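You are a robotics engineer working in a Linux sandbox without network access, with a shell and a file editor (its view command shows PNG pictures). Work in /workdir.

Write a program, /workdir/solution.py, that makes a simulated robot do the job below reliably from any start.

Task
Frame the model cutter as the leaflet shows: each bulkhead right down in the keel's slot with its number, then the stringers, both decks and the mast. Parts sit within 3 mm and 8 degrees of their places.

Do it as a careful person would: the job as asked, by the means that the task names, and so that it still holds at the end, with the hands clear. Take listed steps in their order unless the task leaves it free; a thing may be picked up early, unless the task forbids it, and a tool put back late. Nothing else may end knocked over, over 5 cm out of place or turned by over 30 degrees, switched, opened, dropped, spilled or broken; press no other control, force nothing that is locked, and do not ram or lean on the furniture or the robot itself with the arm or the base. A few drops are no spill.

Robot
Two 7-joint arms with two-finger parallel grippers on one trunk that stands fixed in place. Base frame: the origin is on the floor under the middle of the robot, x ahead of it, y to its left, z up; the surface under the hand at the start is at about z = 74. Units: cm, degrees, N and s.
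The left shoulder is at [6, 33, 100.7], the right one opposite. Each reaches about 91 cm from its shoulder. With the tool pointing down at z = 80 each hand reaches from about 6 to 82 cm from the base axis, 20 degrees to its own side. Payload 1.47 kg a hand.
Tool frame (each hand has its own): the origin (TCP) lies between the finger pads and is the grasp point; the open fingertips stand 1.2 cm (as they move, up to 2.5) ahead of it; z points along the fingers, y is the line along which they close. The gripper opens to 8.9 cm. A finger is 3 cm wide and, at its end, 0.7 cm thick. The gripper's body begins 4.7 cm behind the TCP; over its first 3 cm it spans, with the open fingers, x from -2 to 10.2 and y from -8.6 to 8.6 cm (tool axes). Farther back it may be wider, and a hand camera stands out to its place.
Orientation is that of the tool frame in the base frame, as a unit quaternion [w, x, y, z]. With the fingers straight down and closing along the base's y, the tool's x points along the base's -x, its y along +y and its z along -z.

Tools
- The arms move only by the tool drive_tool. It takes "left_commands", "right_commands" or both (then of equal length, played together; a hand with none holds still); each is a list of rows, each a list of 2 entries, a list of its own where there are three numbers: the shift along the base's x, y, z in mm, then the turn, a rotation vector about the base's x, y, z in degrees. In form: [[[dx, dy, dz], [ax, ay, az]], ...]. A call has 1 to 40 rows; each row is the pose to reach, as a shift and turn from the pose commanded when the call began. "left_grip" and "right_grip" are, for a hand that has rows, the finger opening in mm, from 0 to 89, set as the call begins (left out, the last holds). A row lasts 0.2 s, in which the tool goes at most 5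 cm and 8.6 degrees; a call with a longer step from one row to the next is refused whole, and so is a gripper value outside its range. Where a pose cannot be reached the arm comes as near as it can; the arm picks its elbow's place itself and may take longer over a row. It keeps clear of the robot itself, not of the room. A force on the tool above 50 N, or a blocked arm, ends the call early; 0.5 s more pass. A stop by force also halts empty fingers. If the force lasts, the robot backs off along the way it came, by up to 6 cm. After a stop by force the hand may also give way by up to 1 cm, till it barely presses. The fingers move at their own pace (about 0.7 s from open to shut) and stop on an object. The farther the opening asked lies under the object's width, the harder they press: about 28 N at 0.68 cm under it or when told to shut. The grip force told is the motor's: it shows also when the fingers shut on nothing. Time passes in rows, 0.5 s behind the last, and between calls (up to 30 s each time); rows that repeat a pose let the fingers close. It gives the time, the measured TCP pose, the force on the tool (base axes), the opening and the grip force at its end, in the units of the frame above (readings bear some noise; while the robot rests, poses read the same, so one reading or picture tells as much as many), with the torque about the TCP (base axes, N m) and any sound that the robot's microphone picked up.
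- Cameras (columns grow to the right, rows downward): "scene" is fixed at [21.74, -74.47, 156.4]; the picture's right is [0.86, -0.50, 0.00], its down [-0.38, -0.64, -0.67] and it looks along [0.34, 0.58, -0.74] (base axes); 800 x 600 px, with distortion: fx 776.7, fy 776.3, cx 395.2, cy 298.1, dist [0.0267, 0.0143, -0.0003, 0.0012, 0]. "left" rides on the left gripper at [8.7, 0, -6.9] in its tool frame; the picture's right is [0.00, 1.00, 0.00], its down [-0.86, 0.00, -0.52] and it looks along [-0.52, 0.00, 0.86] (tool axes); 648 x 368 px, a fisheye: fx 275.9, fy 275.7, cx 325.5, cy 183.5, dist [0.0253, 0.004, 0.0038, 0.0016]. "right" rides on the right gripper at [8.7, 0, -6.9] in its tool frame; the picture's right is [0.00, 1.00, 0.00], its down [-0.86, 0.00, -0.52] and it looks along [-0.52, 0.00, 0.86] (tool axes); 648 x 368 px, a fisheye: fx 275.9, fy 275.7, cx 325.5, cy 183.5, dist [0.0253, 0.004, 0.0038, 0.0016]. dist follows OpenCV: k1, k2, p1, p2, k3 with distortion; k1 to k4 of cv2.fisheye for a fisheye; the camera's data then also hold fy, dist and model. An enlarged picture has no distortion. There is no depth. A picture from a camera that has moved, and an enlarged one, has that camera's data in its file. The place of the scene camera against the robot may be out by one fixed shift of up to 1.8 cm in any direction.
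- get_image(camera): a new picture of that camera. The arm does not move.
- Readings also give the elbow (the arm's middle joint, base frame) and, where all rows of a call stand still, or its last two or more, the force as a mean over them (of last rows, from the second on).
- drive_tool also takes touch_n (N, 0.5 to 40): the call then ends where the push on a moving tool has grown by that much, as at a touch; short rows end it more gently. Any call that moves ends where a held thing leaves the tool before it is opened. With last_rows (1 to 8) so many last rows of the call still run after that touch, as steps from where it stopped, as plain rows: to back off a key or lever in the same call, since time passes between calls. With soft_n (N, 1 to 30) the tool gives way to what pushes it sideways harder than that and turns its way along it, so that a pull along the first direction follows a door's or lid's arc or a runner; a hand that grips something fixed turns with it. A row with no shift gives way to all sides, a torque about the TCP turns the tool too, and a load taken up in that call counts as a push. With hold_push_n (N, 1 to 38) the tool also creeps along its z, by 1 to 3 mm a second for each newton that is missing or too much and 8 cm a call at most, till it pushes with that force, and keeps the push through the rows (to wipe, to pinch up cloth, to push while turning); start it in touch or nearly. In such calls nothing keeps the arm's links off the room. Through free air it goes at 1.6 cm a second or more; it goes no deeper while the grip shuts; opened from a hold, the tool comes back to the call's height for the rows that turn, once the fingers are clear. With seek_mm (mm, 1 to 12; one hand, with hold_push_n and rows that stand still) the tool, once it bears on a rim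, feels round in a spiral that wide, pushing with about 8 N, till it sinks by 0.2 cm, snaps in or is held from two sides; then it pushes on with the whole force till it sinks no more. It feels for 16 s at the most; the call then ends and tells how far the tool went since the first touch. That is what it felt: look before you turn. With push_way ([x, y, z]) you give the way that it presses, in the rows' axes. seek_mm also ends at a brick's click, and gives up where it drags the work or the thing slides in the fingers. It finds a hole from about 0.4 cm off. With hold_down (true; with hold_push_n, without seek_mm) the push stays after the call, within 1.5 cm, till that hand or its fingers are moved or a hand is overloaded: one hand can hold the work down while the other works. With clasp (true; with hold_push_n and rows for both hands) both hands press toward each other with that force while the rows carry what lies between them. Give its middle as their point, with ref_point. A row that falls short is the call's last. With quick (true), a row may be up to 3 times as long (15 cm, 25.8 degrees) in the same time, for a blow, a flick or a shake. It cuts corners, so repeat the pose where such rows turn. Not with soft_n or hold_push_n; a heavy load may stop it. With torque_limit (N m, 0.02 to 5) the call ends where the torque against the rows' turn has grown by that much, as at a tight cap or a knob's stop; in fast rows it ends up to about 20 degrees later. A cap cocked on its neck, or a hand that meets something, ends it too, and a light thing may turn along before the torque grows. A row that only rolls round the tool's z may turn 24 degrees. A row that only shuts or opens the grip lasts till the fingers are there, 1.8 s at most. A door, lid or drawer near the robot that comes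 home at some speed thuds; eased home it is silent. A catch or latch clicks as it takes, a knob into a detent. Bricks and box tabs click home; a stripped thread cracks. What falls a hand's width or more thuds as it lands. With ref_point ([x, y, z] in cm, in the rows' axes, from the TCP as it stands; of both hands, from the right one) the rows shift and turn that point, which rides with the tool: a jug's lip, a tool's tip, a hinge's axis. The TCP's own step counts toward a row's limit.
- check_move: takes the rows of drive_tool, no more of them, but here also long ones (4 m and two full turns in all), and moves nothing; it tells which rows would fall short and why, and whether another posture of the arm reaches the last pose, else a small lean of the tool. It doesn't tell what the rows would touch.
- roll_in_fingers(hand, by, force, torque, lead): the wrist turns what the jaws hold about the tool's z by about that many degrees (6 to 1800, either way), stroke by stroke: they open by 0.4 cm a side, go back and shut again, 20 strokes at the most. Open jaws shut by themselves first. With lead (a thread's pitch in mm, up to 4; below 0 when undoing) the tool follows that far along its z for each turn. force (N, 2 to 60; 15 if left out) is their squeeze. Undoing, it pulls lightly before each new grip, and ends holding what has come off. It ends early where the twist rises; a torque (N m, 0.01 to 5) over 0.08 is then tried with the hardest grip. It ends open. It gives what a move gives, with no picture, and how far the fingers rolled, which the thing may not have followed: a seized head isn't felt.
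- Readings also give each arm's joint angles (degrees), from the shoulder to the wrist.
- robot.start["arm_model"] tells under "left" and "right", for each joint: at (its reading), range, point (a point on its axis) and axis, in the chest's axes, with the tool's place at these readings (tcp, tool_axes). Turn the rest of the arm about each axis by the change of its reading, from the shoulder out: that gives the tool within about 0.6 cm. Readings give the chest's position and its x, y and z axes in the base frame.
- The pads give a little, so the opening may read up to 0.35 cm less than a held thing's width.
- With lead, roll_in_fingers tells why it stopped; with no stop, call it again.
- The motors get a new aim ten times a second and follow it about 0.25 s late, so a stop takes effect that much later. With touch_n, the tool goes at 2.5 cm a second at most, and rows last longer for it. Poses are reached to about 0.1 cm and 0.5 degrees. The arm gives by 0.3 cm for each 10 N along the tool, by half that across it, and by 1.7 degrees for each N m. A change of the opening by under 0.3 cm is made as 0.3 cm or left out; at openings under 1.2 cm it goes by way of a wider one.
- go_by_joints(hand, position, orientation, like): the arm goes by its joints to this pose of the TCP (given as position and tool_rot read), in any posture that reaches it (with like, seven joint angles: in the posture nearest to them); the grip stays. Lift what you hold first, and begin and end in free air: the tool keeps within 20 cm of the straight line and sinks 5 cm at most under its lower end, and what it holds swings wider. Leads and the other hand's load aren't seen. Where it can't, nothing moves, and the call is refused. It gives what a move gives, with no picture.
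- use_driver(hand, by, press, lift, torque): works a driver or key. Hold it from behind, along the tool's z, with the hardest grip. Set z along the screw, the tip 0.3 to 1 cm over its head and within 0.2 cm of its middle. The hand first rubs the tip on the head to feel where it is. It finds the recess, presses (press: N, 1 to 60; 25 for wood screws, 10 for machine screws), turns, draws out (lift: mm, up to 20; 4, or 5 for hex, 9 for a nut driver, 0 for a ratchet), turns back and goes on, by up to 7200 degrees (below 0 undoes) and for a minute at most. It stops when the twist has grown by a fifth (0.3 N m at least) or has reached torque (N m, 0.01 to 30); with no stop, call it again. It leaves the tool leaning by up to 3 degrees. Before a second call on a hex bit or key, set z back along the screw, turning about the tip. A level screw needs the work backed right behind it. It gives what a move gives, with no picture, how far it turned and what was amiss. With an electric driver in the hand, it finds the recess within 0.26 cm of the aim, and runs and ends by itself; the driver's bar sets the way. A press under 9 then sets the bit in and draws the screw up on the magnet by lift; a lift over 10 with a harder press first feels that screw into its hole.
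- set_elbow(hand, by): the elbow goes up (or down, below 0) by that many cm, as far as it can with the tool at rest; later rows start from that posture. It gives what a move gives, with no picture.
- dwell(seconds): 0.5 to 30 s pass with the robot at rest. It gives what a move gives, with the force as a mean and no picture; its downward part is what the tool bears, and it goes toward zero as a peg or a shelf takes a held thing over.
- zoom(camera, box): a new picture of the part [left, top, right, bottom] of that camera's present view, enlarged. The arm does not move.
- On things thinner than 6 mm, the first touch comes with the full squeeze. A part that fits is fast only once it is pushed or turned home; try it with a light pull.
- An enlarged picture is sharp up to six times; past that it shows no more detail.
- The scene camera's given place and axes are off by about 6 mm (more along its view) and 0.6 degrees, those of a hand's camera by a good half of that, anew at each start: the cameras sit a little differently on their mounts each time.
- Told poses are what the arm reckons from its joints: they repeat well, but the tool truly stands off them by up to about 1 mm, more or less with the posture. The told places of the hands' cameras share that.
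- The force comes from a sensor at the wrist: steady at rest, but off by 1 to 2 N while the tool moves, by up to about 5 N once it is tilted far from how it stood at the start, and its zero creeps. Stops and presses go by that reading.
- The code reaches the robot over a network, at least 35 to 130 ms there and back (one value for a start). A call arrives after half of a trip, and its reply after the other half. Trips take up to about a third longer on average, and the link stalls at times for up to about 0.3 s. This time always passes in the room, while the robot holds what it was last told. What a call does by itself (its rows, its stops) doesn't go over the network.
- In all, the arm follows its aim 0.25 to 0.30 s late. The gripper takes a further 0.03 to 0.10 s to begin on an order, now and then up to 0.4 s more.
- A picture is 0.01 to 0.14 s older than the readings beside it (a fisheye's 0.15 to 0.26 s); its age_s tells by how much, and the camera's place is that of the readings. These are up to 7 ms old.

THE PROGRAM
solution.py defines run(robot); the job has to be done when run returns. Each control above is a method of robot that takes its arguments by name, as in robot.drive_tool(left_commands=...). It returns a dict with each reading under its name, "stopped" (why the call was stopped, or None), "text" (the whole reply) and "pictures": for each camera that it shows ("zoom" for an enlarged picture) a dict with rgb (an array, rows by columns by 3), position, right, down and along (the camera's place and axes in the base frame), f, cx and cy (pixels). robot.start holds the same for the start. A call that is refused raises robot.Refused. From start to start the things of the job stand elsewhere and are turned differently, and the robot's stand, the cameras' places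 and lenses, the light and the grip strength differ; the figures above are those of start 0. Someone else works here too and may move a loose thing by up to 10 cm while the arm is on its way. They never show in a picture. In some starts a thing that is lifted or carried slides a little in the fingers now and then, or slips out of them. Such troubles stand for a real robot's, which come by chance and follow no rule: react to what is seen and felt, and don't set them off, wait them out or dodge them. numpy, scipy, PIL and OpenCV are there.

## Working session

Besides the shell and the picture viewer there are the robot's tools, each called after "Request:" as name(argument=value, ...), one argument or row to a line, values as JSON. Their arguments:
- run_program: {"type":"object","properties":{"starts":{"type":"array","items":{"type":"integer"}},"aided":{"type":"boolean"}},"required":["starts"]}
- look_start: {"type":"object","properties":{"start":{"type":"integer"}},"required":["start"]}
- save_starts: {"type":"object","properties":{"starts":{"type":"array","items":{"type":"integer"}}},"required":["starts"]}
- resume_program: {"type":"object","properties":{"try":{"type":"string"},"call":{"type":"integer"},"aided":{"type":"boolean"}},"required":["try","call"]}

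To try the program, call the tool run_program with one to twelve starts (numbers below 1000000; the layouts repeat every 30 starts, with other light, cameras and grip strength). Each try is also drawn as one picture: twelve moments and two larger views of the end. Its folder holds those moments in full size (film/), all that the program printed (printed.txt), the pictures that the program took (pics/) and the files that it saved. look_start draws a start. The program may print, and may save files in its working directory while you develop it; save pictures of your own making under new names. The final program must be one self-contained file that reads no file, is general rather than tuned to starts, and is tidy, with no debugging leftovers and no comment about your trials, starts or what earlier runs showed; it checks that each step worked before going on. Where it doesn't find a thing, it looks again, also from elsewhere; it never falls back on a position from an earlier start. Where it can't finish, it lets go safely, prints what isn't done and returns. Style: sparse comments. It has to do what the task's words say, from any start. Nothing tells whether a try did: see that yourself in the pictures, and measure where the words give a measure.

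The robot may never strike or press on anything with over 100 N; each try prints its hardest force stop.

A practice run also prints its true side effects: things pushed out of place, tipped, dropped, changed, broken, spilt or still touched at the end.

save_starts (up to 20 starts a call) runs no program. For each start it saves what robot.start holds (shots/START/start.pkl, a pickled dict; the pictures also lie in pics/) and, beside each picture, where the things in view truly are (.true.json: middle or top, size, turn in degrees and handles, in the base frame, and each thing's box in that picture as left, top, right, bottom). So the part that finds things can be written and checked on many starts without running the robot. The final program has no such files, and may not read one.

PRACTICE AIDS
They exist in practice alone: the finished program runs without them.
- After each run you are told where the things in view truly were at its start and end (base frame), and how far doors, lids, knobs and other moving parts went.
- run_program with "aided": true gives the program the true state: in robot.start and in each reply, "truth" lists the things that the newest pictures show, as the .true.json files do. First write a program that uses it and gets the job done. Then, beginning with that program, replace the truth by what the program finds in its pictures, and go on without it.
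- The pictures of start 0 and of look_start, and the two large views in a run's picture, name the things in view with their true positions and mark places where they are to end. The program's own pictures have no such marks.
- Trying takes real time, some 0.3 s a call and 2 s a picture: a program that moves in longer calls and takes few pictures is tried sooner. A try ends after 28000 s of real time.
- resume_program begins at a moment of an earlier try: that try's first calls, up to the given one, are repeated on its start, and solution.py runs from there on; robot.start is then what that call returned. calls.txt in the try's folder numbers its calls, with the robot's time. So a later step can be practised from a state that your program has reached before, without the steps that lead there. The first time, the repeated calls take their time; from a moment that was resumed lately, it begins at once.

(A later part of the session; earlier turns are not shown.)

```bash
cd /workdir; cat src/i_build.py
```

```text
# ---------------------------------------------------------------- building

NUDGES = np.r_[[(0, 0), (0, 0)], circle(0, 0, 0.15, 4)]


class Builder(Surveyor):
    def locate(self, arm, part):
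        """Corrects the pose of a part that should be in front of the open hand; tells whether it is there."""
        view = arm.look(part.centre + 1.2 * (apply(part.pose, part.corners) - part.centre))
        frame = turned(shift(*part.centre), arm.pose) if part.holder in self.arms else shift(*part.centre)
        play, offset = 0.4 if part.in_doubt else 1, inverse(frame) @ part.pose
        moves = lattice(spread(play, 0.1), spread(play, 0.1), 0, 0, 0, (0,) if part.in_doubt else (-3, 0, 3))
        share, frame = settle([view], Shape().add(part.shape, offset), frame, moves, (0.3, 0.3, 0.03, 0.3, 0.3, 2),
                              self.scenery(arm, part))
        note('locate', part.name, share, show(inverse(part.pose) @ frame @ offset))  # dev
        if part.holder is self.rack: s, p = self.refit(arm, [view], self.rack, 0.6); note('  rack', s, show(inverse(self.rack.pose) @ p))  # dev
        LOG[-1].update(part=frame @ offset, name=part.name)  # dev
        if share > 0.5:
            part.put(frame @ offset, part.holder)
        return share > 0.5

    def grasp(self, arm, part, grip):
        """Closes the hand on the part, from HOVER in front of it. It backs out again if that does not work."""
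        goal, gape = part.pose @ grip.tool, min(grip.width + GAPE, 8.9)
        stopped = arm.move(goal @ shift(z=-3), settle=0, opening=gape, touch_n=5)
        if not stopped and arm.move(goal @ shift(z=0.1), pace=0.2, touch_n=4):
            stopped = (inverse(goal) @ arm.pose)[2, 3] < -0.6
            arm.move(arm.aim @ shift(z=min(tip_length(gape) - tip_length(grip.width), 0) - 0.04), pace=0.2)
        stopped = stopped or arm.grip(0)
        error = inverse(arm.pose) @ goal
        note('grasp', stopped, grip.width, arm.opening, show(error), arm.force)  # dev
        if stopped or not max(0.15, grip.width - 0.4) < arm.opening < grip.width + 0.25:
            arm.grip(gape)
            arm.move(goal @ shift(z=-HOVER), pace=1)
            grip.cost += 2
            return False
        part.holder, part.offset = arm, shift(error[0, 3], 0, error[2, 3]) @ inverse(grip.tool)
        part.gripped, part.measured, part.attempts = part.offset, False, 0
        return True

    def pick(self, part, arm, grip):
        part.haunts = part.haunts[:1] + [part.pose]
        self.take_turn(arm)
        self.travel(arm, part.pose @ grip.tool @ shift(z=-HOVER))
        arm.grip(8.9)
        if not (self.locate(arm, part) and self.grasp(arm, part, grip)):
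            self.search(part)
            raise Trouble(f"the {part.name} was not as it had been")
        stopped = arm.move(shift(z=HOVER) @ arm.aim, pace=0.7, settle=0)
        if stopped:
            raise Trouble(f"the {part.name} was not lifted: {stopped}")

    def steady(self, arm, view, part):
        """Refits a held part in its own hand's picture; tells whether it is still held as it was."""
        if not arm.holding:
            raise Trouble(f"the {part.name} has slipped out")
        held, down, freedom = Shape().add(part.shape, part.gripped), -arm.pose[2, :3], (0.05, 0.05, 0.1, 0.3, 1, 0.3)
        tool = nearby([view], held, arm.pose, lattice(0, spread(0.2, 0.02), 0, 0, 0, 0), count=1)[0]
        slides = [np.r_[slide * down + x * X, 0, 0, 0] for slide in np.arange(-0.3, 2.5, 0.04) for x in spread(0.2, 0.05)]
        share, tool = settle([view], held, tool, slides, freedom)
        note('held', part.name, share, show(inverse(arm.pose) @ tool))  # dev
        LOG[-1].update(part=tool @ part.gripped, name=part.name)  # dev
        if share < 0.45 or gap(tool, arm.pose)[0] > 0.2:
            return False
        part.put(tool @ part.gripped, arm)
        return True

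    def measure(self, arm, part):
        """Finds how a part lies in the fingers, with the other hand's camera looking at it from the side."""
        helper, hand = self.other(arm), blocks(hand_boxes(arm.opening))

        def merit(yaw):
            eye = (helper.facing(part.centre, 28, downward(yaw, 22)) @ helper.eye)[:3, 3]
            shown = ~hand.hides(apply(part.offset, part.cloud[::5]), apply(inverse(arm.pose), eye))
            ray = unit(part.centre - eye)
            return shown.mean() * (0.3 + abs(ray @ arm.pose[:3, 1])) + 0.3 * ray @ unit(part.centre - helper.shoulder)

        yaws = sorted(heading(arm.pose[:3, 1]) + np.arange(0, 360, 30), key=merit, reverse=True)
        for choice in (yaws[:4], yaws[2:7]):
            if not self.viewpoint(helper, part.centre, 28, choice, 22):
                continue
            own, side = (hand.look(around(part.centre - 2 * Z, 4 + np.ptp(part.corners) / 2)) for hand in (arm, helper))
            if not arm.holding:
                raise Trouble(f"the {part.name} has slipped out")
            (first, ours), (second, theirs) = self.refit(arm, [own], self.keel, 0.4), self.refit(helper, [side], self.keel, 0.4)
            if min(first, second) > 0.6:
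                self.keel.put(ours)
                side.told = ours @ inverse(theirs) @ side.told
            side.screen = self.scenery(helper, part).add(side.screen)
            pads = arm.pose @ shift(z=tip_length(arm.opening) - 1)
            held, found = Shape().add(part.shape, inverse(pads) @ arm.pose @ part.gripped), []
            for angle in sorted(spread(48, 3), key=abs):
                pose = pads @ turn(Y, angle)
                moves = lattice(spread(1.2, 0.15), 0, spread(1.8, 0.15), 0, 0, 0) + np.r_[-pose[2, :3] * (1, 0, 1), 0, 0, 0]
                pose = fit([side], held, nearby([side], held, pose, moves, count=1)[0], (0.3, 0.05, 0.3, 1, 3, 1))
                found.append((evidence([side], held, pose, None), pose))
            poses = [fit([own, side], held, pose, (0.3, 0.1, 0.3, 1, 2, 1))
                     for _, pose in sorted(found, key=first_item, reverse=True)[:4]]
            pose = max(poses, key=lambda pose: evidence([own, side], held, pose, None))
            note('measure', part.name, first, second, show(inverse(ours) @ theirs), support([own], held, pose), support([side], held, pose), show(inverse(pads) @ pose))  # dev
            LOG[-1].update(part=pose @ inverse(pads) @ arm.pose @ part.gripped, name=part.name, told=side.told)  # dev
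            LOG[-2].update(part=LOG[-1]['part'], name=part.name)  # dev
            if support([side], held, pose, None, 1.5)[0] > 0.5:
                part.put(pose @ inverse(pads) @ arm.pose @ part.gripped, arm)
                part.gripped, part.in_doubt, part.measured = part.offset, False, True
                return
        part.in_doubt = False
        raise Trouble(f"cannot see how the {part.name} lies in the fingers")

    def hand_over(self, part, giver, grip, meeting):
        taker = self.other(giver)
        self.park(taker)
        self.travel(giver, meeting @ inverse(part.offset))
        if not self.steady(giver, giver.look(apply(part.pose, part.corners)), part) and not part.measured:
            return self.measure(giver, part)
        part.in_doubt = True
        self.travel(taker, part.pose @ grip.tool @ shift(z=-HOVER))
        taker.grip(8.9)
        if not giver.holding:
            raise Trouble(f"the {part.name} has slipped out")
        if not (self.locate(taker, part) and self.grasp(taker, part, grip)):
            return self.measure(giver, part)
        giver.grip(giver.opening + GAPE)
        giver.move(giver.aim @ shift(z=-HOVER), pace=0.7)
        return None

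    def sight(self, arm, part, place):
        """Finds the keel and the held part in one picture; tells whether the part is still held as it was."""
        view = arm.look(np.r_[apply(part.pose, part.corners), around((self.keel.pose @ place)[:3, 3], 5)])
        steady = self.steady(arm, view, part)
        share, keel = self.refit(arm, [view], self.keel, 0.6)
        note('  keel', share, show(inverse(self.keel.pose) @ keel))  # dev
        LOG[-1].update(keel=keel)  # dev
        if share < 0.6:
            self.hunt([self.keel], self.keel.centre)
            raise Trouble("the keel was not where it had been")
        self.keel.put(keel)
        return steady

    def insert(self, part, arm, place, drop):
        def over(up, nudge=(0, 0)):
            return shift(*nudge, up) @ self.keel.pose @ place @ inverse(part.offset)

        def height():
            return part.centre[2] - apply(self.keel.pose @ place, part.middle)[2]

        def back_off():
            arm.move(shift(z=HOVER - height()) @ arm.aim, pace=0.7)
            return self.measure(arm, part)

        self.take_turn(arm)
        self.travel(arm, over(HOVER))
        trusted = part.measured and not part.in_doubt
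        if not (self.sight(arm, part, place) or trusted) or part.in_doubt:
            return self.measure(arm, part)
        if arm.move(over(part.mouth + 1), touch_n=5) or not (self.sight(arm, part, place) or trusted):
            return back_off()
        nudge = NUDGES[part.blocked % len(NUDGES)]
        arm.move(over(part.mouth + 0.6, nudge), pace=0.3, settle=1)
        stopped = arm.move(over(drop or -0.6, nudge), pace=0.13, touch_n=8)
        note('  push', nudge, drop, show(inverse(self.keel.pose @ place) @ part.pose), arm.force, bool(stopped))  # dev
        if height() > drop + 0.25 and arm.holding:
            part.blocked += 1
            return back_off()
        arm.grip(max(arm.opening + RELEASE, 1.25))
        part.put(self.keel.pose @ place, self.keel)
        arm.move(arm.aim @ shift(z=2 - HOVER), pace=0.7)
        if drop:
            self.press(arm, part)
        arm.grip(8.9)
        if not self.seated(arm, arm.look(apply(part.pose, 1.3 * part.corners)), part):
            self.search(part)
        return None

    def press(self, arm, part):
        """Pushes a bulkhead right down with the shut fingers."""
        top = part.pose @ shift(z=part.corners[:, 2].max() + tip_length(0))
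        pose = min((top @ downward(yaw) for yaw in (0, 180)), key=lambda pose: gap(pose, arm.aim)[1])
        if gap(pose, arm.aim)[1] < 35 and arm.reaches(pose, shift(z=5) @ pose):
            arm.move(shift(z=2.5) @ pose, opening=0, touch_n=5)
            arm.move(shift(z=-0.4) @ pose, pace=0.25, touch_n=5)
            note('  press', show(inverse(pose) @ arm.pose))  # dev
            arm.move(shift(z=4) @ pose)

    def seated(self, arm, view, part):
        """Whether the picture shows the part in its place."""
        place = self.refit(arm, [view], self.keel, 0.3)[1] @ part.offset
        moves = lattice(spread(0.6, 0.05), spread(0.1, 0.05), np.arange(0, 0.9, 0.1), 0, 0, 0)
        share, pose = settle([view], part.shape, place, moves, (0.05, 0.05, 0.05, 0.5, 0.5, 1), self.scenery(arm, part))
        distance, angle = gap(place, pose)
        note('SEATED', part.name, share, show(inverse(place) @ pose))  # dev
        LOG[-1].update(part=pose, name=part.name)  # dev
        return share > 0.55 and distance < 0.25 and angle < 4

    def set_down(self, part, arm):
        """Lays a held part as flat as it will go on the barest place among the kit."""
        points, corners = self.obstacles(), box_corners(self.outline(arm))
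        spots = [spot for spot in itertools.product(*[np.arange(*ends, 2.0) for ends in AREA])
                 if cv2.pointPolygonTest(self.ground, spot, True) > 2]
        bareness = cKDTree(points[:, :2]).query(spots)[0]
        ways = []
        for k, yaw, lean in itertools.product(np.argsort(-bareness)[:40], range(0, 360, 45), LEANS):
            pose = downward(yaw, lean)
            centre, low = apply(pose @ part.offset, part.middle), apply(pose, corners)[:, 2].min()
            ways.append((centre[2] - low - bareness[k], shift(*(spots[k] - centre[:2]), TABLE - low) @ pose))
        self.take_turn(arm)
        for _, pose in sorted(ways, key=first_item):
            if (self.room(arm, pose, points) > 1 and self.overreach(apply(pose, corners)) < 0
                    and arm.reaches(pose, shift(z=HOVER) @ pose)):
                self.travel(arm, shift(z=HOVER) @ pose)
                arm.move(shift(z=-1) @ pose, touch_n=3)
                arm.grip(arm.opening + 2)
                part.lose()
                return arm.move(shift(z=HOVER) @ arm.aim)
        raise Trouble(f"there is no room to set the {part.name} down")

    def make_room(self, part):
        """For a part that no hand can take: picks up what hems it in, or drags it into the open."""
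        loose = [other for other in self.known(part) if other in self.parts and other.holder is not self.keel]
        if part in self.bulkheads and any(Plan(self, other).takeable() for other in loose if other in self.bulkheads):
            raise Deferred(f"the {part.name} has to wait for the other bulkheads")
        for other in [other for other in loose if Plan(self, part, without=other).takeable()]:
            self.search(other)
            if way := Plan(self, other).first_grip():
                note('UNBLOCK', other.name)  # dev
                return self.pick(other, *way)
        plan = Plan(self, part)
        for move in itertools.islice(plan.drags(), 12):
            if way := plan.presser(move):
                self.drag(*way, move)
                return self.search(part)
        self.search(part)
        raise Trouble(f"no hand can take the {part.name}")

    def drag(self, arm, pose, move):
        """Sets the shut fingertips on a part and draws it along."""
        note('DRAG', show(pose), move)  # dev
        self.take_turn(arm)
        arm.grip(0)
        self.travel(arm, shift(z=HOVER) @ pose)
        if not arm.move(shift(z=0.6) @ pose, touch_n=4) and arm.move(shift(z=-0.5) @ pose, pace=0.1, touch_n=2.5):
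            note('  touched', show(inverse(pose) @ arm.pose), arm.force)  # dev
            arm.move(shift(*move) @ arm.aim, pace=0.3, settle=0, hold_push_n=4)
        note('  dragged', show(inverse(pose) @ arm.pose), arm.force)  # dev
        arm.move(shift(z=HOVER) @ arm.aim, pace=0.7)

    def advance(self, part):
        """Takes the next step that the part needs."""
        for other in self.parts:
            if other is not part and other.holder in self.arms:
                return self.set_down(other, other.holder)
        if part.offset is None:
            return self.search(part)
        plan, arm = Plan(self, part), part.holder
        if arm not in self.arms:
            way = plan.first_grip()
            if way is None:
                return self.make_room(part)
            note('PICK', part.name, way[0].side, way[1].cost, way[1].width, show(way[1].tool), tilt(part.pose @ way[1].tool))  # dev
            return self.pick(part, *way)
        held = Grip(inverse(part.offset), arm.opening)
        part.attempts += 1
        if part.attempts <= 6:
            if way := plan.landing(arm, held):
                return self.insert(part, arm, *way)
            if way := plan.handover(arm, held, 1) or plan.handover(arm, held, 2):
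                note('PASS', part.name, way[0].cost, way[0].width, show(way[0].tool), show(way[1]))  # dev
                return self.hand_over(part, arm, *way)
        note('SET DOWN', part.name, part.attempts)  # dev
        return self.set_down(part, arm)

    def regroup(self):
        """After a mishap: notes a part that is gone and gets the hands into free air."""
        for arm in self.arms:
            for part in self.on(arm):
                if not arm.holding:
                    part.lose()
            if clearance(self.outline(arm), arm.pose, self.obstacles()) < 1.5 or arm.pose[2, 3] < TABLE + 7:
                arm.move(shift(z=HOVER - 2) @ arm.aim, pace=0.7, touch_n=10)

    def fit_part(self, part):
        mishaps = []
        for _ in range(30):
            if part.holder is self.keel or any(mishaps.count(mishap) > 2 for mishap in mishaps):
                break
            try:
                self.advance(part)
            except Trouble as trouble:
                print(trouble)
                note('TROUBLE', trouble)  # dev
                mishaps += [str(trouble)] * (3 if isinstance(trouble, Deferred) else 1)
                self.regroup()
        if part.holder in self.arms:
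            self.set_down(part, part.holder)

    def review(self, parts):
        """Looks along the keel from both sides. A part that does not show in its place is searched for."""
        unseen = [part for part in parts if part.holder is self.keel]
        along = heading(self.keel.pose[:3, 0])
        for yaw, x in itertools.product((along + 60, along + 240), (-13, 0, 13)):
            near = [part for part in unseen if abs(part.offset[0, 3] - x) < 6.5]
            point = apply(self.keel.pose, (x, 0, 8))
            arm = self.nearer_arm(point)
            if near and self.viewpoint(arm, point, 27, (yaw, yaw + 60, yaw - 30, yaw + 90)):
                view = arm.look(around(point, 10))
                unseen = [part for part in unseen if part not in near or not self.seated(arm, view, part)]
        for part in unseen:
            with contextlib.suppress(Trouble):
                self.search(part)

    def build(self):
        self.survey()
        on_top = []
        for stage in (self.bulkheads, self.stringers, self.decks, [self.mast]):
            due = stage if stage is self.bulkheads else on_top + stage
            for _ in range(3):
                for part in due:
                    self.fit_part(part)
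                self.review(due)
                if all(part.holder is self.keel for part in due):
                    break
            else:
                raise Trouble("a part cannot be fitted")
            on_top = [part for part in due if part not in self.bulkheads]

    def stand_clear(self, arm):
        """Lets go of what the hand still holds, gently, and takes the hand away."""
        for part in self.on(arm):
            arm.move(shift(z=TABLE - arm.pose[2, 3]) @ arm.aim, touch_n=3)
            arm.grip(arm.opening + 2)
            part.lose()
        self.regroup()
        self.park(arm)


def run(robot):
    builder = Builder(robot)
    WORLD.append(builder)  # dev
    for step in [builder.build] + [functools.partial(builder.stand_clear, arm) for arm in builder.arms]:
        try:
            step()
        except Trouble as trouble:
            print(f"giving up: {trouble}")
    missing = [part.name for part in builder.parts if part.holder is not builder.keel]
    print("not done: " + ", ".join(missing) if missing else "the cutter is framed")
```

```bash
cd /workdir; cat src/e_things.py src/f_bench.py
```

```text
# ---------------------------------------------------------------- things and how they can be held

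class Thing:
    """`offset` is its pose on its holder (an arm, the rack or the keel), or in the base frame if it has none."""

    def __init__(self, name, shape):
        self.name, self.shape = name, shape
        self.cloud, self.corners = shape.surface(), shape.corners()
        self.middle = (self.corners.min(0) + self.corners.max(0)) / 2
        self.holder = self.offset = self.last_seen = None

    @property
    def pose(self):
        return self.offset if self.holder is None else self.holder.pose @ self.offset

    @property
    def centre(self):
        return apply(self.pose, self.middle)

    def put(self, pose, holder=None):
        self.holder, self.offset = holder, pose if holder is None else inverse(holder.pose) @ pose

    def lose(self):
        if self.offset is not None:
            self.last_seen, self.holder, self.offset = self.centre, None, None


class Part(Thing):
    """`seats` are its poses on the keel. On the way in it can catch up to `mouth` above; under `slack` it drops home."""

    def __init__(self, name, shape, grips, seats, symmetries, hues, mouth, slack=0.0, axis=None):
        super().__init__(name, shape)
        self.grips = [grip for grip in grips if grip.suits(self.cloud)]
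        self.seats, self.symmetries, self.mouth, self.slack, self.axis = seats, symmetries, mouth, slack, axis
        self.hues, self.painted = hues, np.zeros(len(self.cloud), bool)
        self.haunts, self.gripped = [], None
        self.in_doubt, self.measured, self.attempts, self.blocked = False, False, 0, 0

    def fits(self, place, pose):
        """Whether the part, at this pose, is as good as in that place."""
        angle = gap(place, pose)[1] if len(self.symmetries) <= 4 else angle_between(place[:3, 2], pose[:3, 2])
        return np.linalg.norm(apply(place, self.middle) - apply(pose, self.middle)) < 0.25 and angle < 4


class Grip:
    """A pose of the tool in the part's frame, the width between the fingers, and how poor a hold that is."""

    def __init__(self, tool, width, cost=0.0):
        self.tool, self.width, self.cost = tool, width, cost

    def suits(self, points):
        """Whether both pads, and nothing else of the hand, meet a part with these points."""
        x, y, z = apply(inverse(self.tool), points).T
        between = y[(np.abs(x) < 1.4) & (np.abs(z - tip_length(self.width) + 1.65) < 1.45)]
        return (min(between.max(initial=0), -between.min(initial=0)) > self.width / 2 - 0.12
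                and clearance(hand_boxes(self.width + 0.3), self.tool, points) > 0.05)


def grips_at(tips, approach, closing, width, leans=(0,), cost=0.0):
    """Grips whose fingers come along `approach`, or lean from it, and end at this point of the part."""
    frame = frame_of(tips, [np.cross(closing, approach), closing, approach])
    return [Grip(frame @ shift(z=-1.5 * abs(np.sin(np.radians(lean)))) @ turn(Z, flip) @ turn(Y, lean)
                 @ shift(z=-tip_length(width)), width, cost + abs(lean) / 30) for flip in (0, 180) for lean in leans]


def face_grips(shape, middle, step, depths):
    """Grips by the faces of the shape's first prism, from all round its rim."""
    frame, outline, low, high = shape.solids[0]
    hull, grips = cv2.convexHull(np.float32(outline)), []
    for angle, aside in itertools.product(range(0, 360, step), (0, 2.6, -2.6)):
        across, inward, normal = (frame @ turn(Z, angle))[:3, :3].T
        line = middle + aside * across + spread(7, 0.05)[:, None] * inward
        line = line[[cv2.pointPolygonTest(hull, point, False) >= 0 for point in apply(inverse(frame), line)[:, :2]]]
        for depth in depths:
            if 0.05 * len(line) > depth + 0.3:
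                grips += grips_at(line[0] + depth * inward, inward, normal, high - low,
                                  cost=0.7 * (3.3 - depth) + 0.6 * abs(aside))
    return grips


def edge_grips(shape, middle):
    """Grips across the shape's first prism, wherever the fingers meet its rim squarely and opposite each other."""
    frame, _, low, high = shape.solids[0]
    points, grips = shape.surface(0.12), []
    points = points[np.abs((points - middle) @ frame[:3, 2]) < (high - low) / 2] - middle
    for angle, aside in itertools.product(range(0, 180, 15), spread(3.3, 1.1)):
        across, closing, normal = (frame @ turn(Z, angle))[:3, :3].T
        x, y = points @ across - aside, points @ closing
        pads, wider = np.abs(x) < 1.45, np.abs(x) < 1.95
        near, far = y[pads].min(initial=9), y[pads].max(initial=-9)
        if not 3 < far - near < 8:
            continue
        slant = 2 * max(near - y[wider].min(), y[wider].max() - far)
        skew = np.abs(x[pads & (y < near + 0.03), None] - x[pads & (y > far - 0.03)]).min() / (far - near)
        if slant < 0.5 and skew < 0.2:
            centre = middle + aside * across + (near + far) / 2 * closing
            cost = 1.5 + 0.3 * abs(aside) + 5 * slant + 10 * skew + 0.5 * (angle % 90 > 0)
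            for side in (normal, -normal):
                grips += grips_at(centre + side, side, closing, far - near, (0, 20, -20, 40, -40), cost)
                grips += grips_at(centre + ((high - low) / 2 - 0.03) * side, side, closing, far - near, cost=cost + 1)
    return grips


PALE, RED, MIXED = (-1, 0.18), (0.14, 1), (-1, 1)
LEANS = (0, 12, -12, 24, -24, 40, -40)
UPRIGHT = [np.eye(4), turn(Z, 180)]


def bulkhead(number):
    shape, middle = bulkhead_shape(number), vec(0, 0, -2.7)
    grips = face_grips(shape, middle, 15, (3.3, 2.6, 1.9, 1.2)) + edge_grips(shape, middle)
    seat = flat(slot_of(number), 0, DECK_LEVEL, 90)
    return Part(f"bulkhead {number}", shape, grips, [seat], UPRIGHT, PALE, BULKHEADS[number][1] - 2.2, 1.45)


def stringer(name):
    grips = []
    for x, side in itertools.product((2, -2, 6, -6), (1, -1)):
        grips += grips_at((x, 0, 0.7 + 0.55 * side), side * Z, Y, 0.8, LEANS, abs(x) / 3)
        grips += grips_at((x, 0.3 * side, 0.7), side * Y, Z, 1.4, LEANS, abs(x) / 3)
    seats = [shift(0, y, DECK_LEVEL - 0.7) for y in (2.8, -2.8)]
    symmetries = UPRIGHT + [about(0.7 * Z, turn(axis, 180)) for axis in (X, Y)]
    return Part(name, stringer_shape(), grips, seats, symmetries, RED, 0.7, axis=X)


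def deck(name, half_outline, house, middle):
    shape = deck_shape(half_outline, house)
    grips = grips_at((house, 0, 0.45), -Z, Y, 2.8, LEANS) + grips_at((house, 0, 0.45), -Z, X, 3.7, LEANS, 0.5)
    grips += edge_grips(shape, 0.15 * Z) + face_grips(shape, 0.15 * Z, 30, (2.0, 1.2))
    return Part(name, shape, grips, [shift(middle, 0, DECK_LEVEL)], [np.eye(4)], MIXED, 0.6)


def mast():
    symmetries, grips = [turn(Z, yaw) for yaw in range(0, 360, 45)], []
    for outward, closing, _ in [symmetry[:3, :3].T for symmetry in symmetries]:
        grips += grips_at((0, 0, 9.3), -Z, closing, 0.8, (0, 12, 24, 40))
        for height, depth in itertools.product((7.5, 10, 4.5), (0.33, 1.2)):
            grips += grips_at(height * Z - depth * outward, -outward, closing, 0.8, (0, 25, -25, 45, -45),
                              2 - depth + abs(height - 7.5) / 4)
    part = Part("mast", mast_shape(), grips, [shift(-2, 0, 7.0)], symmetries, PALE, 1.6, axis=Z)
    part.painted = part.cloud[:, 2] > 12.6
    return part


def together(things, edges=False):
    shape = Shape()
    for thing in things:
        shape.add(thing.shape, thing.pose, edges)
    return shape


def level(pose, z=TABLE):
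    return flat(pose[0, 3], pose[1, 3], z, heading(pose[:3, 0]))


def around(point, distance):
    return point + distance * np.r_[np.eye(3), -np.eye(3)]


def clearance(boxes, pose, points):
    """How far the nearest of the points is from boxes that are given in the frame `pose`."""
    local = pose[:3, :3].T @ points.T - (pose[:3, 3] @ pose[:3, :3])[:, None]
    low, high = boxes.transpose(1, 2, 0)[..., None]
    local = local[:, None, np.all((local > low.min(1) - 3) & (local < high.max(1) + 3), 0)]
    return np.maximum(low - local, local - high).max(0).min(initial=3)


def separation(boxes, pose, other_boxes, other_pose):
    """How far apart two sets of boxes are, at the least."""
    ours, theirs = pose[:3, :3].T, other_pose[:3, :3].T
    axes = np.r_[ours, theirs, np.cross(ours[:, None], theirs).reshape(9, 3)]
    axes = unit(axes[np.linalg.norm(axes, axis=1) > 1e-3])
    apart = np.abs((apply(pose, boxes.mean(1))[:, None] - apply(other_pose, other_boxes.mean(1))) @ axes.T)
    spans = (np.ptp(boxes, axis=1) @ np.abs(ours @ axes.T))[:, None] + np.ptp(other_boxes, axis=1) @ np.abs(theirs @ axes.T)
    return (apart - spans / 2).max(2).min()


def box_corners(boxes):
    return np.stack([boxes[:, ends, range(3)] for ends in itertools.product((0, 1), repeat=3)]).reshape(-1, 3)


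# ---------------------------------------------------------------- the bench, and moving about over it

CRUISE = TABLE + 17
DETOURS = sorted(itertools.product((0, 3, 7, 12), (0, 4, -4, 9, -9), (0, 7)), key=lambda way: np.abs(way).sum())


class Bench:
    def __init__(self, robot):
        readings = dict(robot.start)
        self.right, self.left = self.arms = [Arm(robot, side, readings) for side in ("right", "left")]
        self.keel, self.rack = Thing("keel", keel_shape()), Thing("rack", rack_shape())
        self.bulkheads = [bulkhead(number) for number in BULKHEADS]
        self.stringers = [stringer("first stringer"), stringer("second stringer")]
        self.decks = [deck("fore deck", [(-3.7, 0.8), (-1.1, 2.5), (3.7, 3.8)], 1.75, -14.9),
                      deck("aft deck", [(-3.5, 4.4), (1.3, 3.4), (3.5, 2.6)], -1.55, 14.7)]
        self.mast = mast()
        self.parts = self.bulkheads + self.stringers + self.decks + [self.mast]
        self.ground = None

    def other(self, arm):
        return self.left if arm is self.right else self.right

    def nearer_arm(self, point):
        return min(self.arms, key=lambda arm: np.linalg.norm(point - arm.shoulder) - 15 * (arm is self.right))

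    def known(self, *but):
        return [thing for thing in [self.keel, self.rack] + self.parts if thing.offset is not None and thing not in but]

    def on(self, holder):
        return [part for part in self.parts if part.holder is holder]

    def places(self, part):
        """The poses on the keel that are open to the part."""
        filled = [apply(other.offset, other.middle) for other in self.on(self.keel) if other is not part]
        return [seat @ symmetry for seat in part.seats for symmetry in part.symmetries
                if all(np.linalg.norm(apply(seat, part.middle) - middle) > 1 for middle in filled)]

    def obstacles(self, *but):
        standing = [thing for thing in self.known(*but) if thing.holder not in self.arms]
        return np.concatenate([np.zeros((0, 3))] + [apply(thing.pose, thing.cloud) for thing in standing])

    def widen_ground(self):
        """The ground is as much of the table as the kit has been seen to cover."""
        points = np.float32(self.obstacles()[:, None, :2])
        self.ground = cv2.convexHull(points if self.ground is None else np.r_[self.ground, points])

    def scenery(self, arm, *but):
        """All that can hide something from this arm's camera, as one shape."""
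        other = self.other(arm)
        return together(self.known(*but)).add(blocks(hand_boxes(other.opening)), other.pose)

    def lookalikes(self, part):
        """The edges of known things that the part's colour does not rule out."""
        if part.hues is PALE:
            return together(self.known(part, self.rack), edges=True)
        return together(self.known(part), edges=True).add(rack_seams(), self.rack.pose)

    def outline(self, arm):
        """The hand and its load as boxes in the tool frame."""
        loads = [apply(part.offset, part.corners) for part in self.on(arm)]
        return np.concatenate([hand_boxes(arm.opening)] + [[(load.min(0), load.max(0))] for load in loads])

    def overreach(self, points):
        """How far the points go into the room behind the keel, where the leaflets stand."""
        if self.keel.offset is None:
            return -np.inf
        return np.max(points[..., 0] - self.keel.pose[0, 3] - 12 - 0.45 * (points[..., 2] - TABLE))

    def fenced(self, boxes, pose):
        """How far the boxes are from the room past the bench's near right corner, where a tall chest stands."""
        x, y = (37, -47) if self.ground is None else self.ground.min((0, 1)) + (0.5, -0.5)
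        return separation(boxes, pose, np.array([[(x - 90, y - 90, 0), (x, y, TABLE + 30)]]), np.eye(4))

    def aloft(self, points):
        """Whether the points are over whatever else may stand on the bench."""
        return points[:, 2].min() > CRUISE - 3.5 and self.overreach(points) < 1.5

    def room(self, arm, pose, points):
        """How far the hand and its load would be, at this pose, from the points, the chest and the other hand."""
        boxes, other = self.outline(arm), self.other(arm)
        return min(clearance(boxes, pose, points), self.fenced(boxes, pose) + 1,
                   separation(boxes, pose, self.outline(other), other.pose))

    def gates(self, arm, pose, points):
        """Poses in free air with a straight way to this one, and the arm's postures there; the nearest first."""
        corners = apply(pose, box_corners(self.outline(arm)))
        lift, inward = max(CRUISE - corners[:, 2].min(), 0), unit((arm.shoulder - pose[:3, 3]) * (1, 1, 0))
        tight = min(self.room(arm, pose, points) - 0.05, 0.8)
        for up, nearer, back in DETOURS:
            move = (lift + up) * Z + nearer * inward - back * pose[:3, 2]
            move -= max(self.overreach(corners + move) + 0.5, 0) * X
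            gate = shift(*move) @ pose
            if self.room(arm, gate, points) > 2:
                angles = arm.angles if gap(gate, arm.aim)[0] < 0.1 and pose is arm.aim else arm.chain.posture(gate)
                if angles is not None and all(self.room(arm, shift(*share * move) @ pose, points) >= tight
                                              for share in np.linspace(0.15, 0.9, 6)):
                    yield gate, angles

    def route(self, arm, goal):
        """Two gates with a free swing between them."""
        points, corners = self.obstacles(), box_corners(self.outline(arm))
        ends = self.gates(arm, arm.aim, points), self.gates(arm, goal, points)
        starts, stops = [], []
        for count in (1, 3, 12):
            starts += itertools.islice(ends[0], count)
            stops += itertools.islice(ends[1], count)
            for (start, first), (stop, last) in itertools.product(starts, stops):
                path = (arm.chain.forward(first + share * (last - first))[0] for share in np.linspace(0.04, 0.96, 24))
                if all(self.aloft(apply(pose, corners)) and self.room(arm, pose, points) > 1.8 for pose in path):
                    return start, stop, last
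        raise NoWay(f"there is no free way for the {arm.side} arm")

    def fly(self, arm, goal):
        distance, angle = gap(arm.aim, goal)
        if distance < 2 and angle < 10:
            stopped = arm.move(goal, touch_n=10)
        else:
            start, stop, angles = self.route(arm, goal)
            stopped = gap(start, arm.aim)[0] > 0.1 and arm.move(start, settle=0)
            stopped = stopped or arm.swing(stop, angles) or arm.move(goal, touch_n=12)
        if stopped or gap(arm.pose, goal)[0] > 0.5:
            note('short', stopped, show(inverse(goal) @ arm.pose), arm.angles)  # dev
            raise Trouble(f"the {arm.side} arm did not get to its goal")

    def travel(self, arm, goal):
        """Takes the hand and its load to the pose, over everything on the bench."""
        try:
            self.fly(arm, goal)
        except NoWay as trouble:
            note('detour', trouble)  # dev
            self.fly(arm, shift(44, np.sign(arm.shoulder[1]) * 22, TABLE + 36) @ downward(180))
            self.fly(arm, goal)

    def park(self, arm):
        rest = shift(38, np.sign(arm.shoulder[1]) * 44, TABLE + 34) @ downward(180)
        if gap(arm.pose, rest)[0] > 2:
            self.travel(arm, rest)

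    def take_turn(self, arm):
        if not self.on(self.other(arm)):
            self.park(self.other(arm))

    def viewpoint(self, arm, point, distance, yaws, lean=0):
        """Brings the camera to face the point, with the first of these yaws that the arm can take."""
        self.take_turn(arm)
        if arm.opening < 8.5 and not self.on(arm):
            arm.grip(8.9)
        outward, points = unit((point - arm.shoulder) * (1, 1, 0)), self.obstacles()
        corners, tries = box_corners(self.outline(arm)), 0
        for tilt, yaw in itertools.product((0, 12, -12, 24, 36), yaws):
            pose = arm.facing(point, distance, turn(np.cross(outward, Z), tilt) @ downward(yaw, lean))
            if tries < 3 and self.aloft(apply(pose, corners)) and self.room(arm, pose, points) > 2 and arm.reaches(pose):
                tries += 1
                with contextlib.suppress(Trouble):
                    self.travel(arm, pose)
                if np.all(gap(arm.pose, pose) < vec(5, 12)):
                    return True
        return False
```

```bash
cd /workdir; cat src/g_survey.py src/d_arm.py
```

```text
# ---------------------------------------------------------------- finding things

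AREA = ((18, 88), (-58, 32))
SPOTS = [(52, -14), (40, -14), (54, -40), (40, -38), (70, -40), (52, 14), (40, 12), (68, 14), (64, -14)]
SOCKET = shift(19, 4.8, 0.8)


def nearest_first(spots, point):
    return [tuple(point[:2])] + sorted(spots, key=lambda spot: np.hypot(*(spot - point[:2])))


def squared(part, pose):
    """The pose without the slight tilt that a fit leaves in a part which lies flat."""
    if len(part.symmetries) > 4:
        pose = pose @ turn(Z, heading(pose[2]))
    axes = np.r_[pose[:3, :3].T, -pose[:3, :3].T]
    upright = axes[axes[:, 2].argmax()]
    return about(apply(pose, part.middle), swivel(upright, Z)) @ pose if angle_between(upright, Z) < 2 else pose


class Surveyor(Bench):
    def body(self, arm, thing):
        """The thing with all that stands on it, in its own frame, and the rest of the bench."""
        riders = self.on(thing)
        shape = Shape().add(thing.shape)
        for part in riders:
            shape.add(part.shape, part.offset, edges=thing is self.rack)
        return shape, self.scenery(arm, thing, *riders)

    def refit(self, arm, views, stand, play):
        """The support for the keel or the rack within `play` of where it was, and its pose in these pictures."""
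        shape, others = self.body(arm, stand)
        moves = lattice(spread(play, 0.1), spread(play, 0.1), 0, 0, 0, 0)
        return match(views, shape, level(stand.pose), moves, (0.3, 0.3, 0.05, 0.1, 0.1, 1), others)

    def spot(self, arm, view, thing):
        """Searches a wide picture for a thing that stands on the table.

        Gives whether it was found and, if not, perhaps a place worth a closer look.
        """
        shape, others = self.body(arm, thing)
        corners, loose = thing.corners, (0.5, 0.5, 0.3, 0.5, 0.5, 3)
        ends = [corners[side * corners[:, 0] > 0.8 * np.max(side * corners[:, 0])] for side in (-1, 1)]
        moves = lattice(spread(1.2, 0.3), spread(0.9, 0.3), 0, 0, 0, (-2, 0, 2))
        taken, found = self.obstacles(thing, *self.on(thing)), []
        for score, pose in sweep(view, thing.shape, shift(z=TABLE), AREA, others):
            if score > 0.3 and clearance(np.array([[thing.middle] * 2]), pose, taken) > 0.8:
                if self.on(thing) and pose[:3, 0] @ thing.pose[:3, 0] < 0:
                    pose = pose @ turn(Z, 180)
                pose = fit([view], shape, nearby([view], shape, pose, moves, others, 1)[0], loose, others, (4, 2))
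                share = support([view], shape, pose, others)[0]
                note(' spot', thing.name, score, share, show(pose))  # dev
                if share > 0.35:
                    found.append((score if thing is self.rack else share, pose))
        for _, pose in sorted(found, key=first_item, reverse=True)[:1 if thing is self.rack else 2]:
            if min(view.shows(apply(pose, end)).mean() for end in ends) < 0.6:
                return False, pose[:3, 3]
            small = np.ptp(view.project(apply(pose, corners)), axis=0).max() < 220
            views = [arm.look(apply(pose, corners)) if small else view]
            pose = fit(views, shape, pose, loose, others)
            if support(views, shape, pose, others, 1.2)[0] > (0.45 if thing is self.rack else 0.72):
                thing.put(level(pose))
                return True, None
        return False, None

    def hunt(self, things, near=None):
        """Looks for the things from one place over the bench after another."""
        spots = SPOTS if near is None else nearest_first(SPOTS, near)
        queue = [(spot, yaws, True) for yaws in ((180,), (90, -90)) for spot in spots]
        while queue:
            spot, yaws, planned = queue.pop(0)
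            point = vec(spot[0], spot[1], TABLE)
            arm = self.nearer_arm(point)
            if self.viewpoint(arm, point, 40 if 180 in yaws else 33, yaws, -25):
                view = arm.look()
                results = [self.spot(arm, view, thing) for thing in things]
                things = [thing for thing, (found, _) in zip(things, results) if not found]
                if not things:
                    return
                queue[:0] = [(hint, yaws, False) for _, hint in results if hint is not None and planned][:1]
        raise Trouble("cannot find the " + " and the ".join(thing.name for thing in things))

    def calibrate(self, arm):
        """Finds how the camera sits on its hand from pictures of the keel taken all round."""
        for _ in range(3):
            ends = apply(self.keel.pose, [(-11, 0, 4), (11, 0, 4)])
            point = min(ends, key=lambda end: np.linalg.norm(end - arm.shoulder))
            bearing = heading(point - arm.shoulder) + 180
            found = []
            for yaw in (bearing - 135, bearing - 45, bearing + 45, bearing + 135):
                if self.viewpoint(arm, point, 27, (yaw, yaw + 20, yaw - 20)):
                    view, (shape, others) = arm.look(around(point, 10)), self.body(arm, self.keel)
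                    moves = lattice(spread(1.6, 0.1), spread(1.6, 0.1), (-0.5, 0, 0.5), 0, 0, 0)
                    share, pose = match([view], shape, level(self.keel.pose), moves, (1, 1, 1, 1, 1, 2), others)
                    if share > 0.6:
                        found.append((view, pose))
            if len(found) >= 3:
                mount, pose, miss = hand_eye(found, self.keel.shape, level(self.keel.pose))
                note('calibrate', arm.side, len(found), miss)  # dev
                if miss < 0.15:
                    arm.mount[:] = mount
                    return self.keel.put(pose)
            self.hunt([self.keel], self.keel.centre)
        raise Trouble(f"the {arm.side} camera's pictures of the keel do not agree")

    def read_rack(self):
        """Tells by their outlines which bulkhead stands where, and at which end the mast is."""
        stands = [shift(x, y, 0.8) for x in (-11.8, 0, 11.8) for y in (-4.8, 0, 4.8)]
        scores, poses, masts = np.zeros((9, 9)), {}, []
        for column, yaw in enumerate((180, None, 0)):
            point = apply(self.rack.pose @ stands[3 * column + 1], (0 if yaw is None else 2 - yaw / 45, 0, 4))
            arm, across = self.nearer_arm(point), heading(self.rack.pose[:3, 1])
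            if not self.viewpoint(arm, point, 28, sorted((across, across + 180), key=lambda yaw: -abs(wrap(yaw)))):
                return False
            view, rack = arm.look(around(point, 10)), together([self.rack])
            moves, freedom = lattice(spread(1.5, 0.1), spread(1.2, 0.1), 0, 0, 0, 0), (0.3, 0.3, 0.05, 0.5, 0.5, 2)
            for k, (j, part) in itertools.product(range(3 * column, 3 * column + 3), enumerate(self.bulkheads)):
                guess = self.rack.pose @ stands[k] @ shift(z=BULKHEADS[j + 1][1])
                scores[k, j], poses[k, j] = match([view], part.shape, guess, moves, freedom, rack, 1)
            if yaw is not None:
                guess = self.rack.pose @ turn(Z, yaw) @ SOCKET
                masts.append(match([view], self.mast.shape, guess, moves, freedom[:5] + (0,), rack) + (yaw,))
        rows, columns = linear_sum_assignment(-scores)
        share, _, yaw = max(masts, key=first_item)
        note('rack', scores[rows, columns], columns + 1, share)  # dev
        if min(scores[rows, columns].min(), share) < 0.55:
            return False
        found = [apply(inverse(self.rack.pose), poses[k, j][:3, 3])[:2] for k, j in zip(rows, columns)]
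        self.rack.put(self.rack.pose @ overlay([stand[:2, 3] for stand in stands], found) @ turn(Z, yaw))
        for k, j in zip(rows, columns):
            self.bulkheads[j].put(level(poses[k, j], TABLE + 0.8 + BULKHEADS[j + 1][1]), self.rack)
        self.mast.put(self.rack.pose @ SOCKET, self.rack)
        return True

    def survey(self):
        self.hunt([self.keel])
        for arm in (self.left, self.right):
            self.calibrate(arm)
        for aside in (None, 0, 4, -4):
            self.hunt([self.rack], None if aside is None else self.rack.centre + aside)
            if self.read_rack():
                break
        else:
            raise Trouble("cannot tell the bulkheads apart")
        self.hunt(self.stringers + self.decks)
        self.widen_ground()

    def views_round(self, part, point):
        """Pictures of a place from three sides, with the edges of all other things left out."""
        arm, views = self.nearer_arm(point), []
        for yaw in (180, 60, -60):
            if self.viewpoint(arm, point, 30, (yaw, yaw + 25, yaw - 25)):
                views.append(arm.look(around(point, 13)))
        if len(views) < 2:
            return []
        for stand in (self.keel, self.rack):
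            (share, pose), (shape, others) = self.refit(arm, views, stand, 0.4), self.body(arm, stand)
            note('  stand', stand.name, share, support(views, shape, pose, others)[1], show(inverse(stand.pose) @ pose))  # dev
            if support(views, shape, pose, others)[1] > 400:
                if share > 0.6:
                    stand.put(pose)
                elif share < 0.35:
                    self.hunt([stand], stand.centre)
        for view in views:
            view.blank(self.lookalikes(part))
        return views

    def rests(self, part, pose, others):
        """Whether the part could lie so: borne by the table or by other things, and not inside them."""
        points = apply(pose, part.cloud)
        propped = cKDTree(self.obstacles(part)).query(points)[0] < 0.45
        borne, overhang = points[propped | (points[:, 2] < TABLE + 0.35), :2], 4 if propped.sum() > 15 else 1.5
        return (len(borne) > 0 and points[:, 2].min() > TABLE - 0.35 and others.hides(points, points + 0.001).mean() < 0.3
                and cv2.pointPolygonTest(cv2.convexHull(np.float32(borne)), points.mean(0)[:2], True) > -overhang)

    def credence(self, part, pose, views, others):
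        """How well the pictures' edges and colours bear out the part at this pose."""
        if not self.rests(part, pose, others):
            return 0
        points = apply(pose, part.cloud)
        shown = np.concatenate([view.shows(points, others) for view in views])
        colours = np.concatenate([sample(view.rgb, view.project(points)) for view in views])
        painted = np.tile(part.painted, len(views))
        wood, paint = colours[shown & ~painted], colours[shown & painted]
        if len(wood) < 20 or timber(wood, part.hues).mean() < 0.5:
            return 0
        if len(paint) > 20 and np.median(warmth(wood)) < np.median(warmth(paint)) + 0.15:
            return 0
        share = support(views, part.shape, pose, others, 1.5)[0]
        if part.axis is not None:
            share = min(share, 0.25 + support(views, part.shape.across(part.axis), pose, others, 1.5)[0])
        return share * min(1, 2 * shown.mean()) ** 0.5

    def identify(self, part, views, point, guesses):
        """The part's likeliest pose in these pictures, after its credence."""
        others, moves = together(self.known(part)), lattice(*[spread(0.6, 0.15)] * 3, 0, 0, 0)
        found = [(0, None)]

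        def weigh(poses):
            if found[0][0] < 0.72:
                found.extend((self.credence(part, pose, views, others), pose) for pose in poses)
                found.sort(key=first_item, reverse=True)
                note('  identify', part.name, len(found), found[0][0], found[0][1] is not None and show(found[0][1]))  # dev

        weigh(settle(views, part.shape, guess, moves, (0.3, 0.3, 0.3, 4, 4, 4), others, (10, 5, 3, 2))[1]
              for guess in guesses if np.linalg.norm(apply(guess, part.middle) - point) < 20)
        weigh((plate_poses if part.axis is None else rod_poses)(views, part, point, others))
        for pose in [pose for credence, pose in found[:3] if credence > 0.25]:
            weigh(match(views, part.shape, pose @ about(part.middle, twist(tilted)), moves, LOOSE, others, 1, (10, 5, 3, 2))[1]
                  for tilted in lattice(0, 0, 0, *[spread(9, 9)] * 3))
        if found[0][1] is not None: [e.update(part=found[0][1], name=part.name) for e in LOG[-len(views):]]  # dev
        return found[0]

    def examine(self, part, point, guesses):
        """Looks for the part round a point, and again round the part itself if it lies off the middle."""
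        for _ in range(3):
            views = self.views_round(part, point)
            credence, pose = self.identify(part, views, point, guesses) if views else (0, None)
            if credence < 0.42:
                break
            if np.linalg.norm(apply(pose, part.middle) - point) < 4:
                if credence < 0.55:
                    break
                part.put(squared(part, pose))
                part.in_doubt = True
                self.widen_ground()
                for place in self.places(part):
                    if part.fits(self.keel.pose @ place, pose):
                        part.put(self.keel.pose @ place, self.keel)
                return True
            point, guesses = apply(pose, part.middle), [pose]
        return False

    def search(self, part):
        """Finds a part that may lie any way round, beginning where it was last seen."""
        if part.offset is not None and self.examine(part, part.centre, [part.pose]):
            return
        part.lose()
        guesses = [self.keel.pose @ seat for seat in part.seats] + part.haunts
        for spot in nearest_first(list(itertools.product(np.arange(30, 80, 15), np.arange(-48, 20, 16))), part.last_seen):
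            if self.examine(part, vec(*spot, TABLE + 3), guesses):
                return
        raise Deferred(f"cannot find the {part.name}")


# ---------------------------------------------------------------- the arms

class Trouble(Exception):
    """A step has not worked."""


class NoWay(Trouble):
    """A move cannot be made from here."""


class Deferred(Trouble):
    """There is no use in trying this part again at once."""


class Chain:
    """An arm's joints. The third stays at zero, which keeps the elbow up."""

    def __init__(self, model, chest):
        self.rest = np.array(model["at"])
        self.limits = np.array(model["range"])
        self.points = apply(chest, model["point"])
        self.axes = unit(np.array(model["axis"]) @ chest[:3, :3].T)
        self.tool = chest @ frame_of(model["tcp"], model["tool_axes"])

    def forward(self, angles):
        pose, points, axes = np.eye(4), [], []
        for point, axis, change in zip(self.points, self.axes, angles - self.rest):
            points.append(apply(pose, point))
            axes.append(pose[:3, :3] @ axis)
            step = turn(axis, change)
            step[:3, 3] = point - step[:3, :3] @ point
            pose = pose @ step
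        return pose @ self.tool, np.array(points), np.array(axes)

    def posture(self, goal):
        """Joint angles for this pose of the tool, or None where the arm would be near a limit."""
        shoulder = self.points[0]
        wrist = goal[:3, 3] - 24.7 * goal[:3, 2] - shoulder
        if np.linalg.norm(wrist) > 73:
            return None
        angles = vec(-np.sign(shoulder[1]) * heading(wrist), 10, 0, 100, 0, 70, 0)
        free = [0, 1, 3, 4, 5, 6]
        for step in range(40):
            pose, points, axes = self.forward(angles)
            error = np.r_[goal[:3, 3] - pose[:3, 3], 20 * np.radians(rotvec(goal @ inverse(pose)))]
            if step == 0:
                angles[6] += np.degrees(error[3:] @ axes[6] / 20)
                continue
            if np.abs(error).max() < 0.02:
                angles[6] = wrap(angles[6])
                room = np.minimum(angles - self.limits[:, 0], self.limits[:, 1] - angles)
                return angles if room.min() > 8 and angles[3] > 32 else None
            slope = np.hstack([np.cross(axes, pose[:3, 3] - points), 20 * axes]).T[:, free]
            change = np.degrees(np.linalg.solve(slope.T @ slope + 0.5 * np.eye(6), slope.T @ error))
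            angles[free] += change * min(1, 20 / np.abs(change).max())
        return None


def downward(yaw, lean=0.0):
    """Fingers down; a lean above zero swings them away from the camera's side."""
    return turn(Z, yaw) @ turn(Y, 180 - lean)


def tip_length(opening):
    """How far the fingers end ahead of the TCP; they swing on links."""
    return np.sqrt(5.5 ** 2 - (opening / 2 - 0.9) ** 2) - 3.0


def hand_boxes(opening):
    """The hand as boxes in the tool frame: rows of lower and upper corners."""
    tip, inner = tip_length(opening), opening / 2
    boxes = [((-2, -inner - 4.4, -7.7), (10.2, inner + 4.4, -4.7)), ((-4.5, -6.5, -30), (12, 6.5, -7.7))]
    for width, back, front in ((0.72, tip - 0.7, tip), (1.3, tip - 3.2, tip - 0.6), (3.0, tip - 5, tip - 3.2),
                               (4.4, -4.7, tip - 5)):
        boxes += [((-1.55, inner, back), (1.55, inner + width, front)),
                  ((-1.55, -inner - width, back), (1.55, -inner, front))]
    return np.array(boxes)


def blocks(boxes):
    shape = Shape()
    for low, high in boxes:
        shape.block(rectangle(low[0], high[0], low[1], high[1]), low[2], high[2])
    return shape


class Arm:
    def __init__(self, robot, side, readings):
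        self.robot, self.side, self.readings = robot, side, readings
        chest = frame_of(readings["chest position"], readings["chest axes"])
        self.chain = Chain(readings["arm_model"][side], chest)
        self.shoulder, self.mount = self.chain.points[0], np.eye(4)
        self.aim = self.pose
        self.lens = readings["pictures"][side]
        self.eye = inverse(self.pose) @ camera_frame(self.lens)

    @property
    def pose(self):
        w, x, y, z = self.readings[self.side + "_tool_rot"]
        return frame_of(self.readings[self.side + "_position"], Rotation.from_quat([x, y, z, w]).as_matrix().T)

    @property
    def angles(self):
        return np.array(self.readings[self.side + "_joint angles"])

    @property
    def opening(self):
        return self.readings[self.side + "_gripper_width"]

    @property
    def force(self):
        return np.array(self.readings[self.side + "_ft_force"])

    @property
    def holding(self):
        return self.opening > 0.15

    def reaches(self, *poses):
        return all(self.chain.posture(pose) is not None for pose in poses)

    def call(self, control, **arguments):
        try:
            reply = getattr(self.robot, control)(**arguments)
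        except self.robot.Refused as refusal:
            raise NoWay(f"the robot refused a move: {refusal}") from refusal
        self.readings.update(reply)
        return reply

    def drive(self, rows, goal, opening=None, **options):
        """Plays rows of six numbers and tells why they stopped, if they did."""
        options[self.side + "_commands"] = [[(10 * row[:3]).tolist(), row[3:].tolist()] for row in rows]
        if opening is not None:
            options[self.side + "_grip"] = float(np.clip(10 * opening, 0, 89))
        stopped = self.call("drive_tool", **options)["stopped"]
        distance, angle = gap(self.pose, goal)
        self.aim = self.pose if stopped or distance > 0.3 or angle > 1.5 else goal
        return stopped

    def move(self, goal, pace=2.5, settle=2, **options):
        """Goes straight to the pose, by `pace` cm a row."""
        while True:
            start = self.aim
            change = np.r_[goal[:3, 3] - start[:3, 3], rotvec(goal @ inverse(start))]
            count = int(np.ceil(max(np.linalg.norm(change[:3]) / pace, np.linalg.norm(change[3:]) / 7, 1)))
            rows = [change * k / count for k in range(1, count + 1)]
            if count + settle <= 40:
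                return self.drive(rows + [change] * settle, goal, **options)
            stopped = self.drive(rows[:30], shift(*rows[29][:3]) @ turned(start, turn(rows[29][3:])), **options)
            if stopped:
                return stopped

    def grip(self, opening):
        return self.drive([np.zeros(6)] * 2, self.aim, opening)

    def swing(self, goal, angles):
        """Goes to the pose by the joints, through free air; a wide arc is taken in two legs."""
        postures = np.linspace(self.angles, angles, 9)
        path = np.array([self.chain.forward(posture)[0][:3, 3] for posture in postures])
        bulge = np.linalg.norm(path - np.linspace(path[0], path[-1], 9), axis=1).max()
        if bulge > 16 or path[:, 2].min() < path[[0, -1], 2].min() - 3.5:
            return self.swing(self.chain.forward(postures[4])[0], postures[4]) or self.swing(goal, angles)
        x, y, z, w = Rotation.from_matrix(goal[:3, :3]).as_quat().tolist()
        stopped = self.call("go_by_joints", hand=self.side, position=goal[:3, 3].tolist(), orientation=[w, x, y, z],
                            like=angles.tolist())["stopped"]
        self.aim = self.pose if stopped or gap(self.pose, goal)[0] > 0.3 else goal
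        return stopped

    def facing(self, point, distance, attitude):
        """The pose of the tool, turned as `attitude`, that has the point in the middle of the picture."""
        return shift(*(point - attitude[:3, :3] @ apply(self.eye, distance * Z))) @ turned(np.eye(4), attitude)

    def look(self, points=None):
        """A picture, enlarged to these points if there are any."""
        if points is None:
            picture = self.call("get_image", camera=self.side)["pictures"][self.side]
        else:
            uv = pixels(self.lens, apply(inverse(self.pose @ self.eye @ self.mount), points))
            rows, columns = self.lens["rgb"].shape[:2]
            half = np.clip(np.ptp(uv, axis=0).max() / 2 + 12, 60, 150)
            middle = np.clip((uv.min(0) + uv.max(0)) / 2, half, (columns - half, rows - half))
            box = np.r_[middle - half, middle + half].astype(int).tolist()
            picture = self.call("zoom", camera=self.side, box=box)["pictures"]["zoom"]
        fingers = blocks(hand_boxes(self.opening)[2:] + ((-0.1, -0.06, 0), (0.1, 0.06, 0.1)))
        told = camera_frame(picture)
        told[:3, 3] += self.pose[:3, 3] - (told @ inverse(self.eye))[:3, 3]
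        return View(picture, told, self.mount, Shape().add(fingers, self.pose))
```

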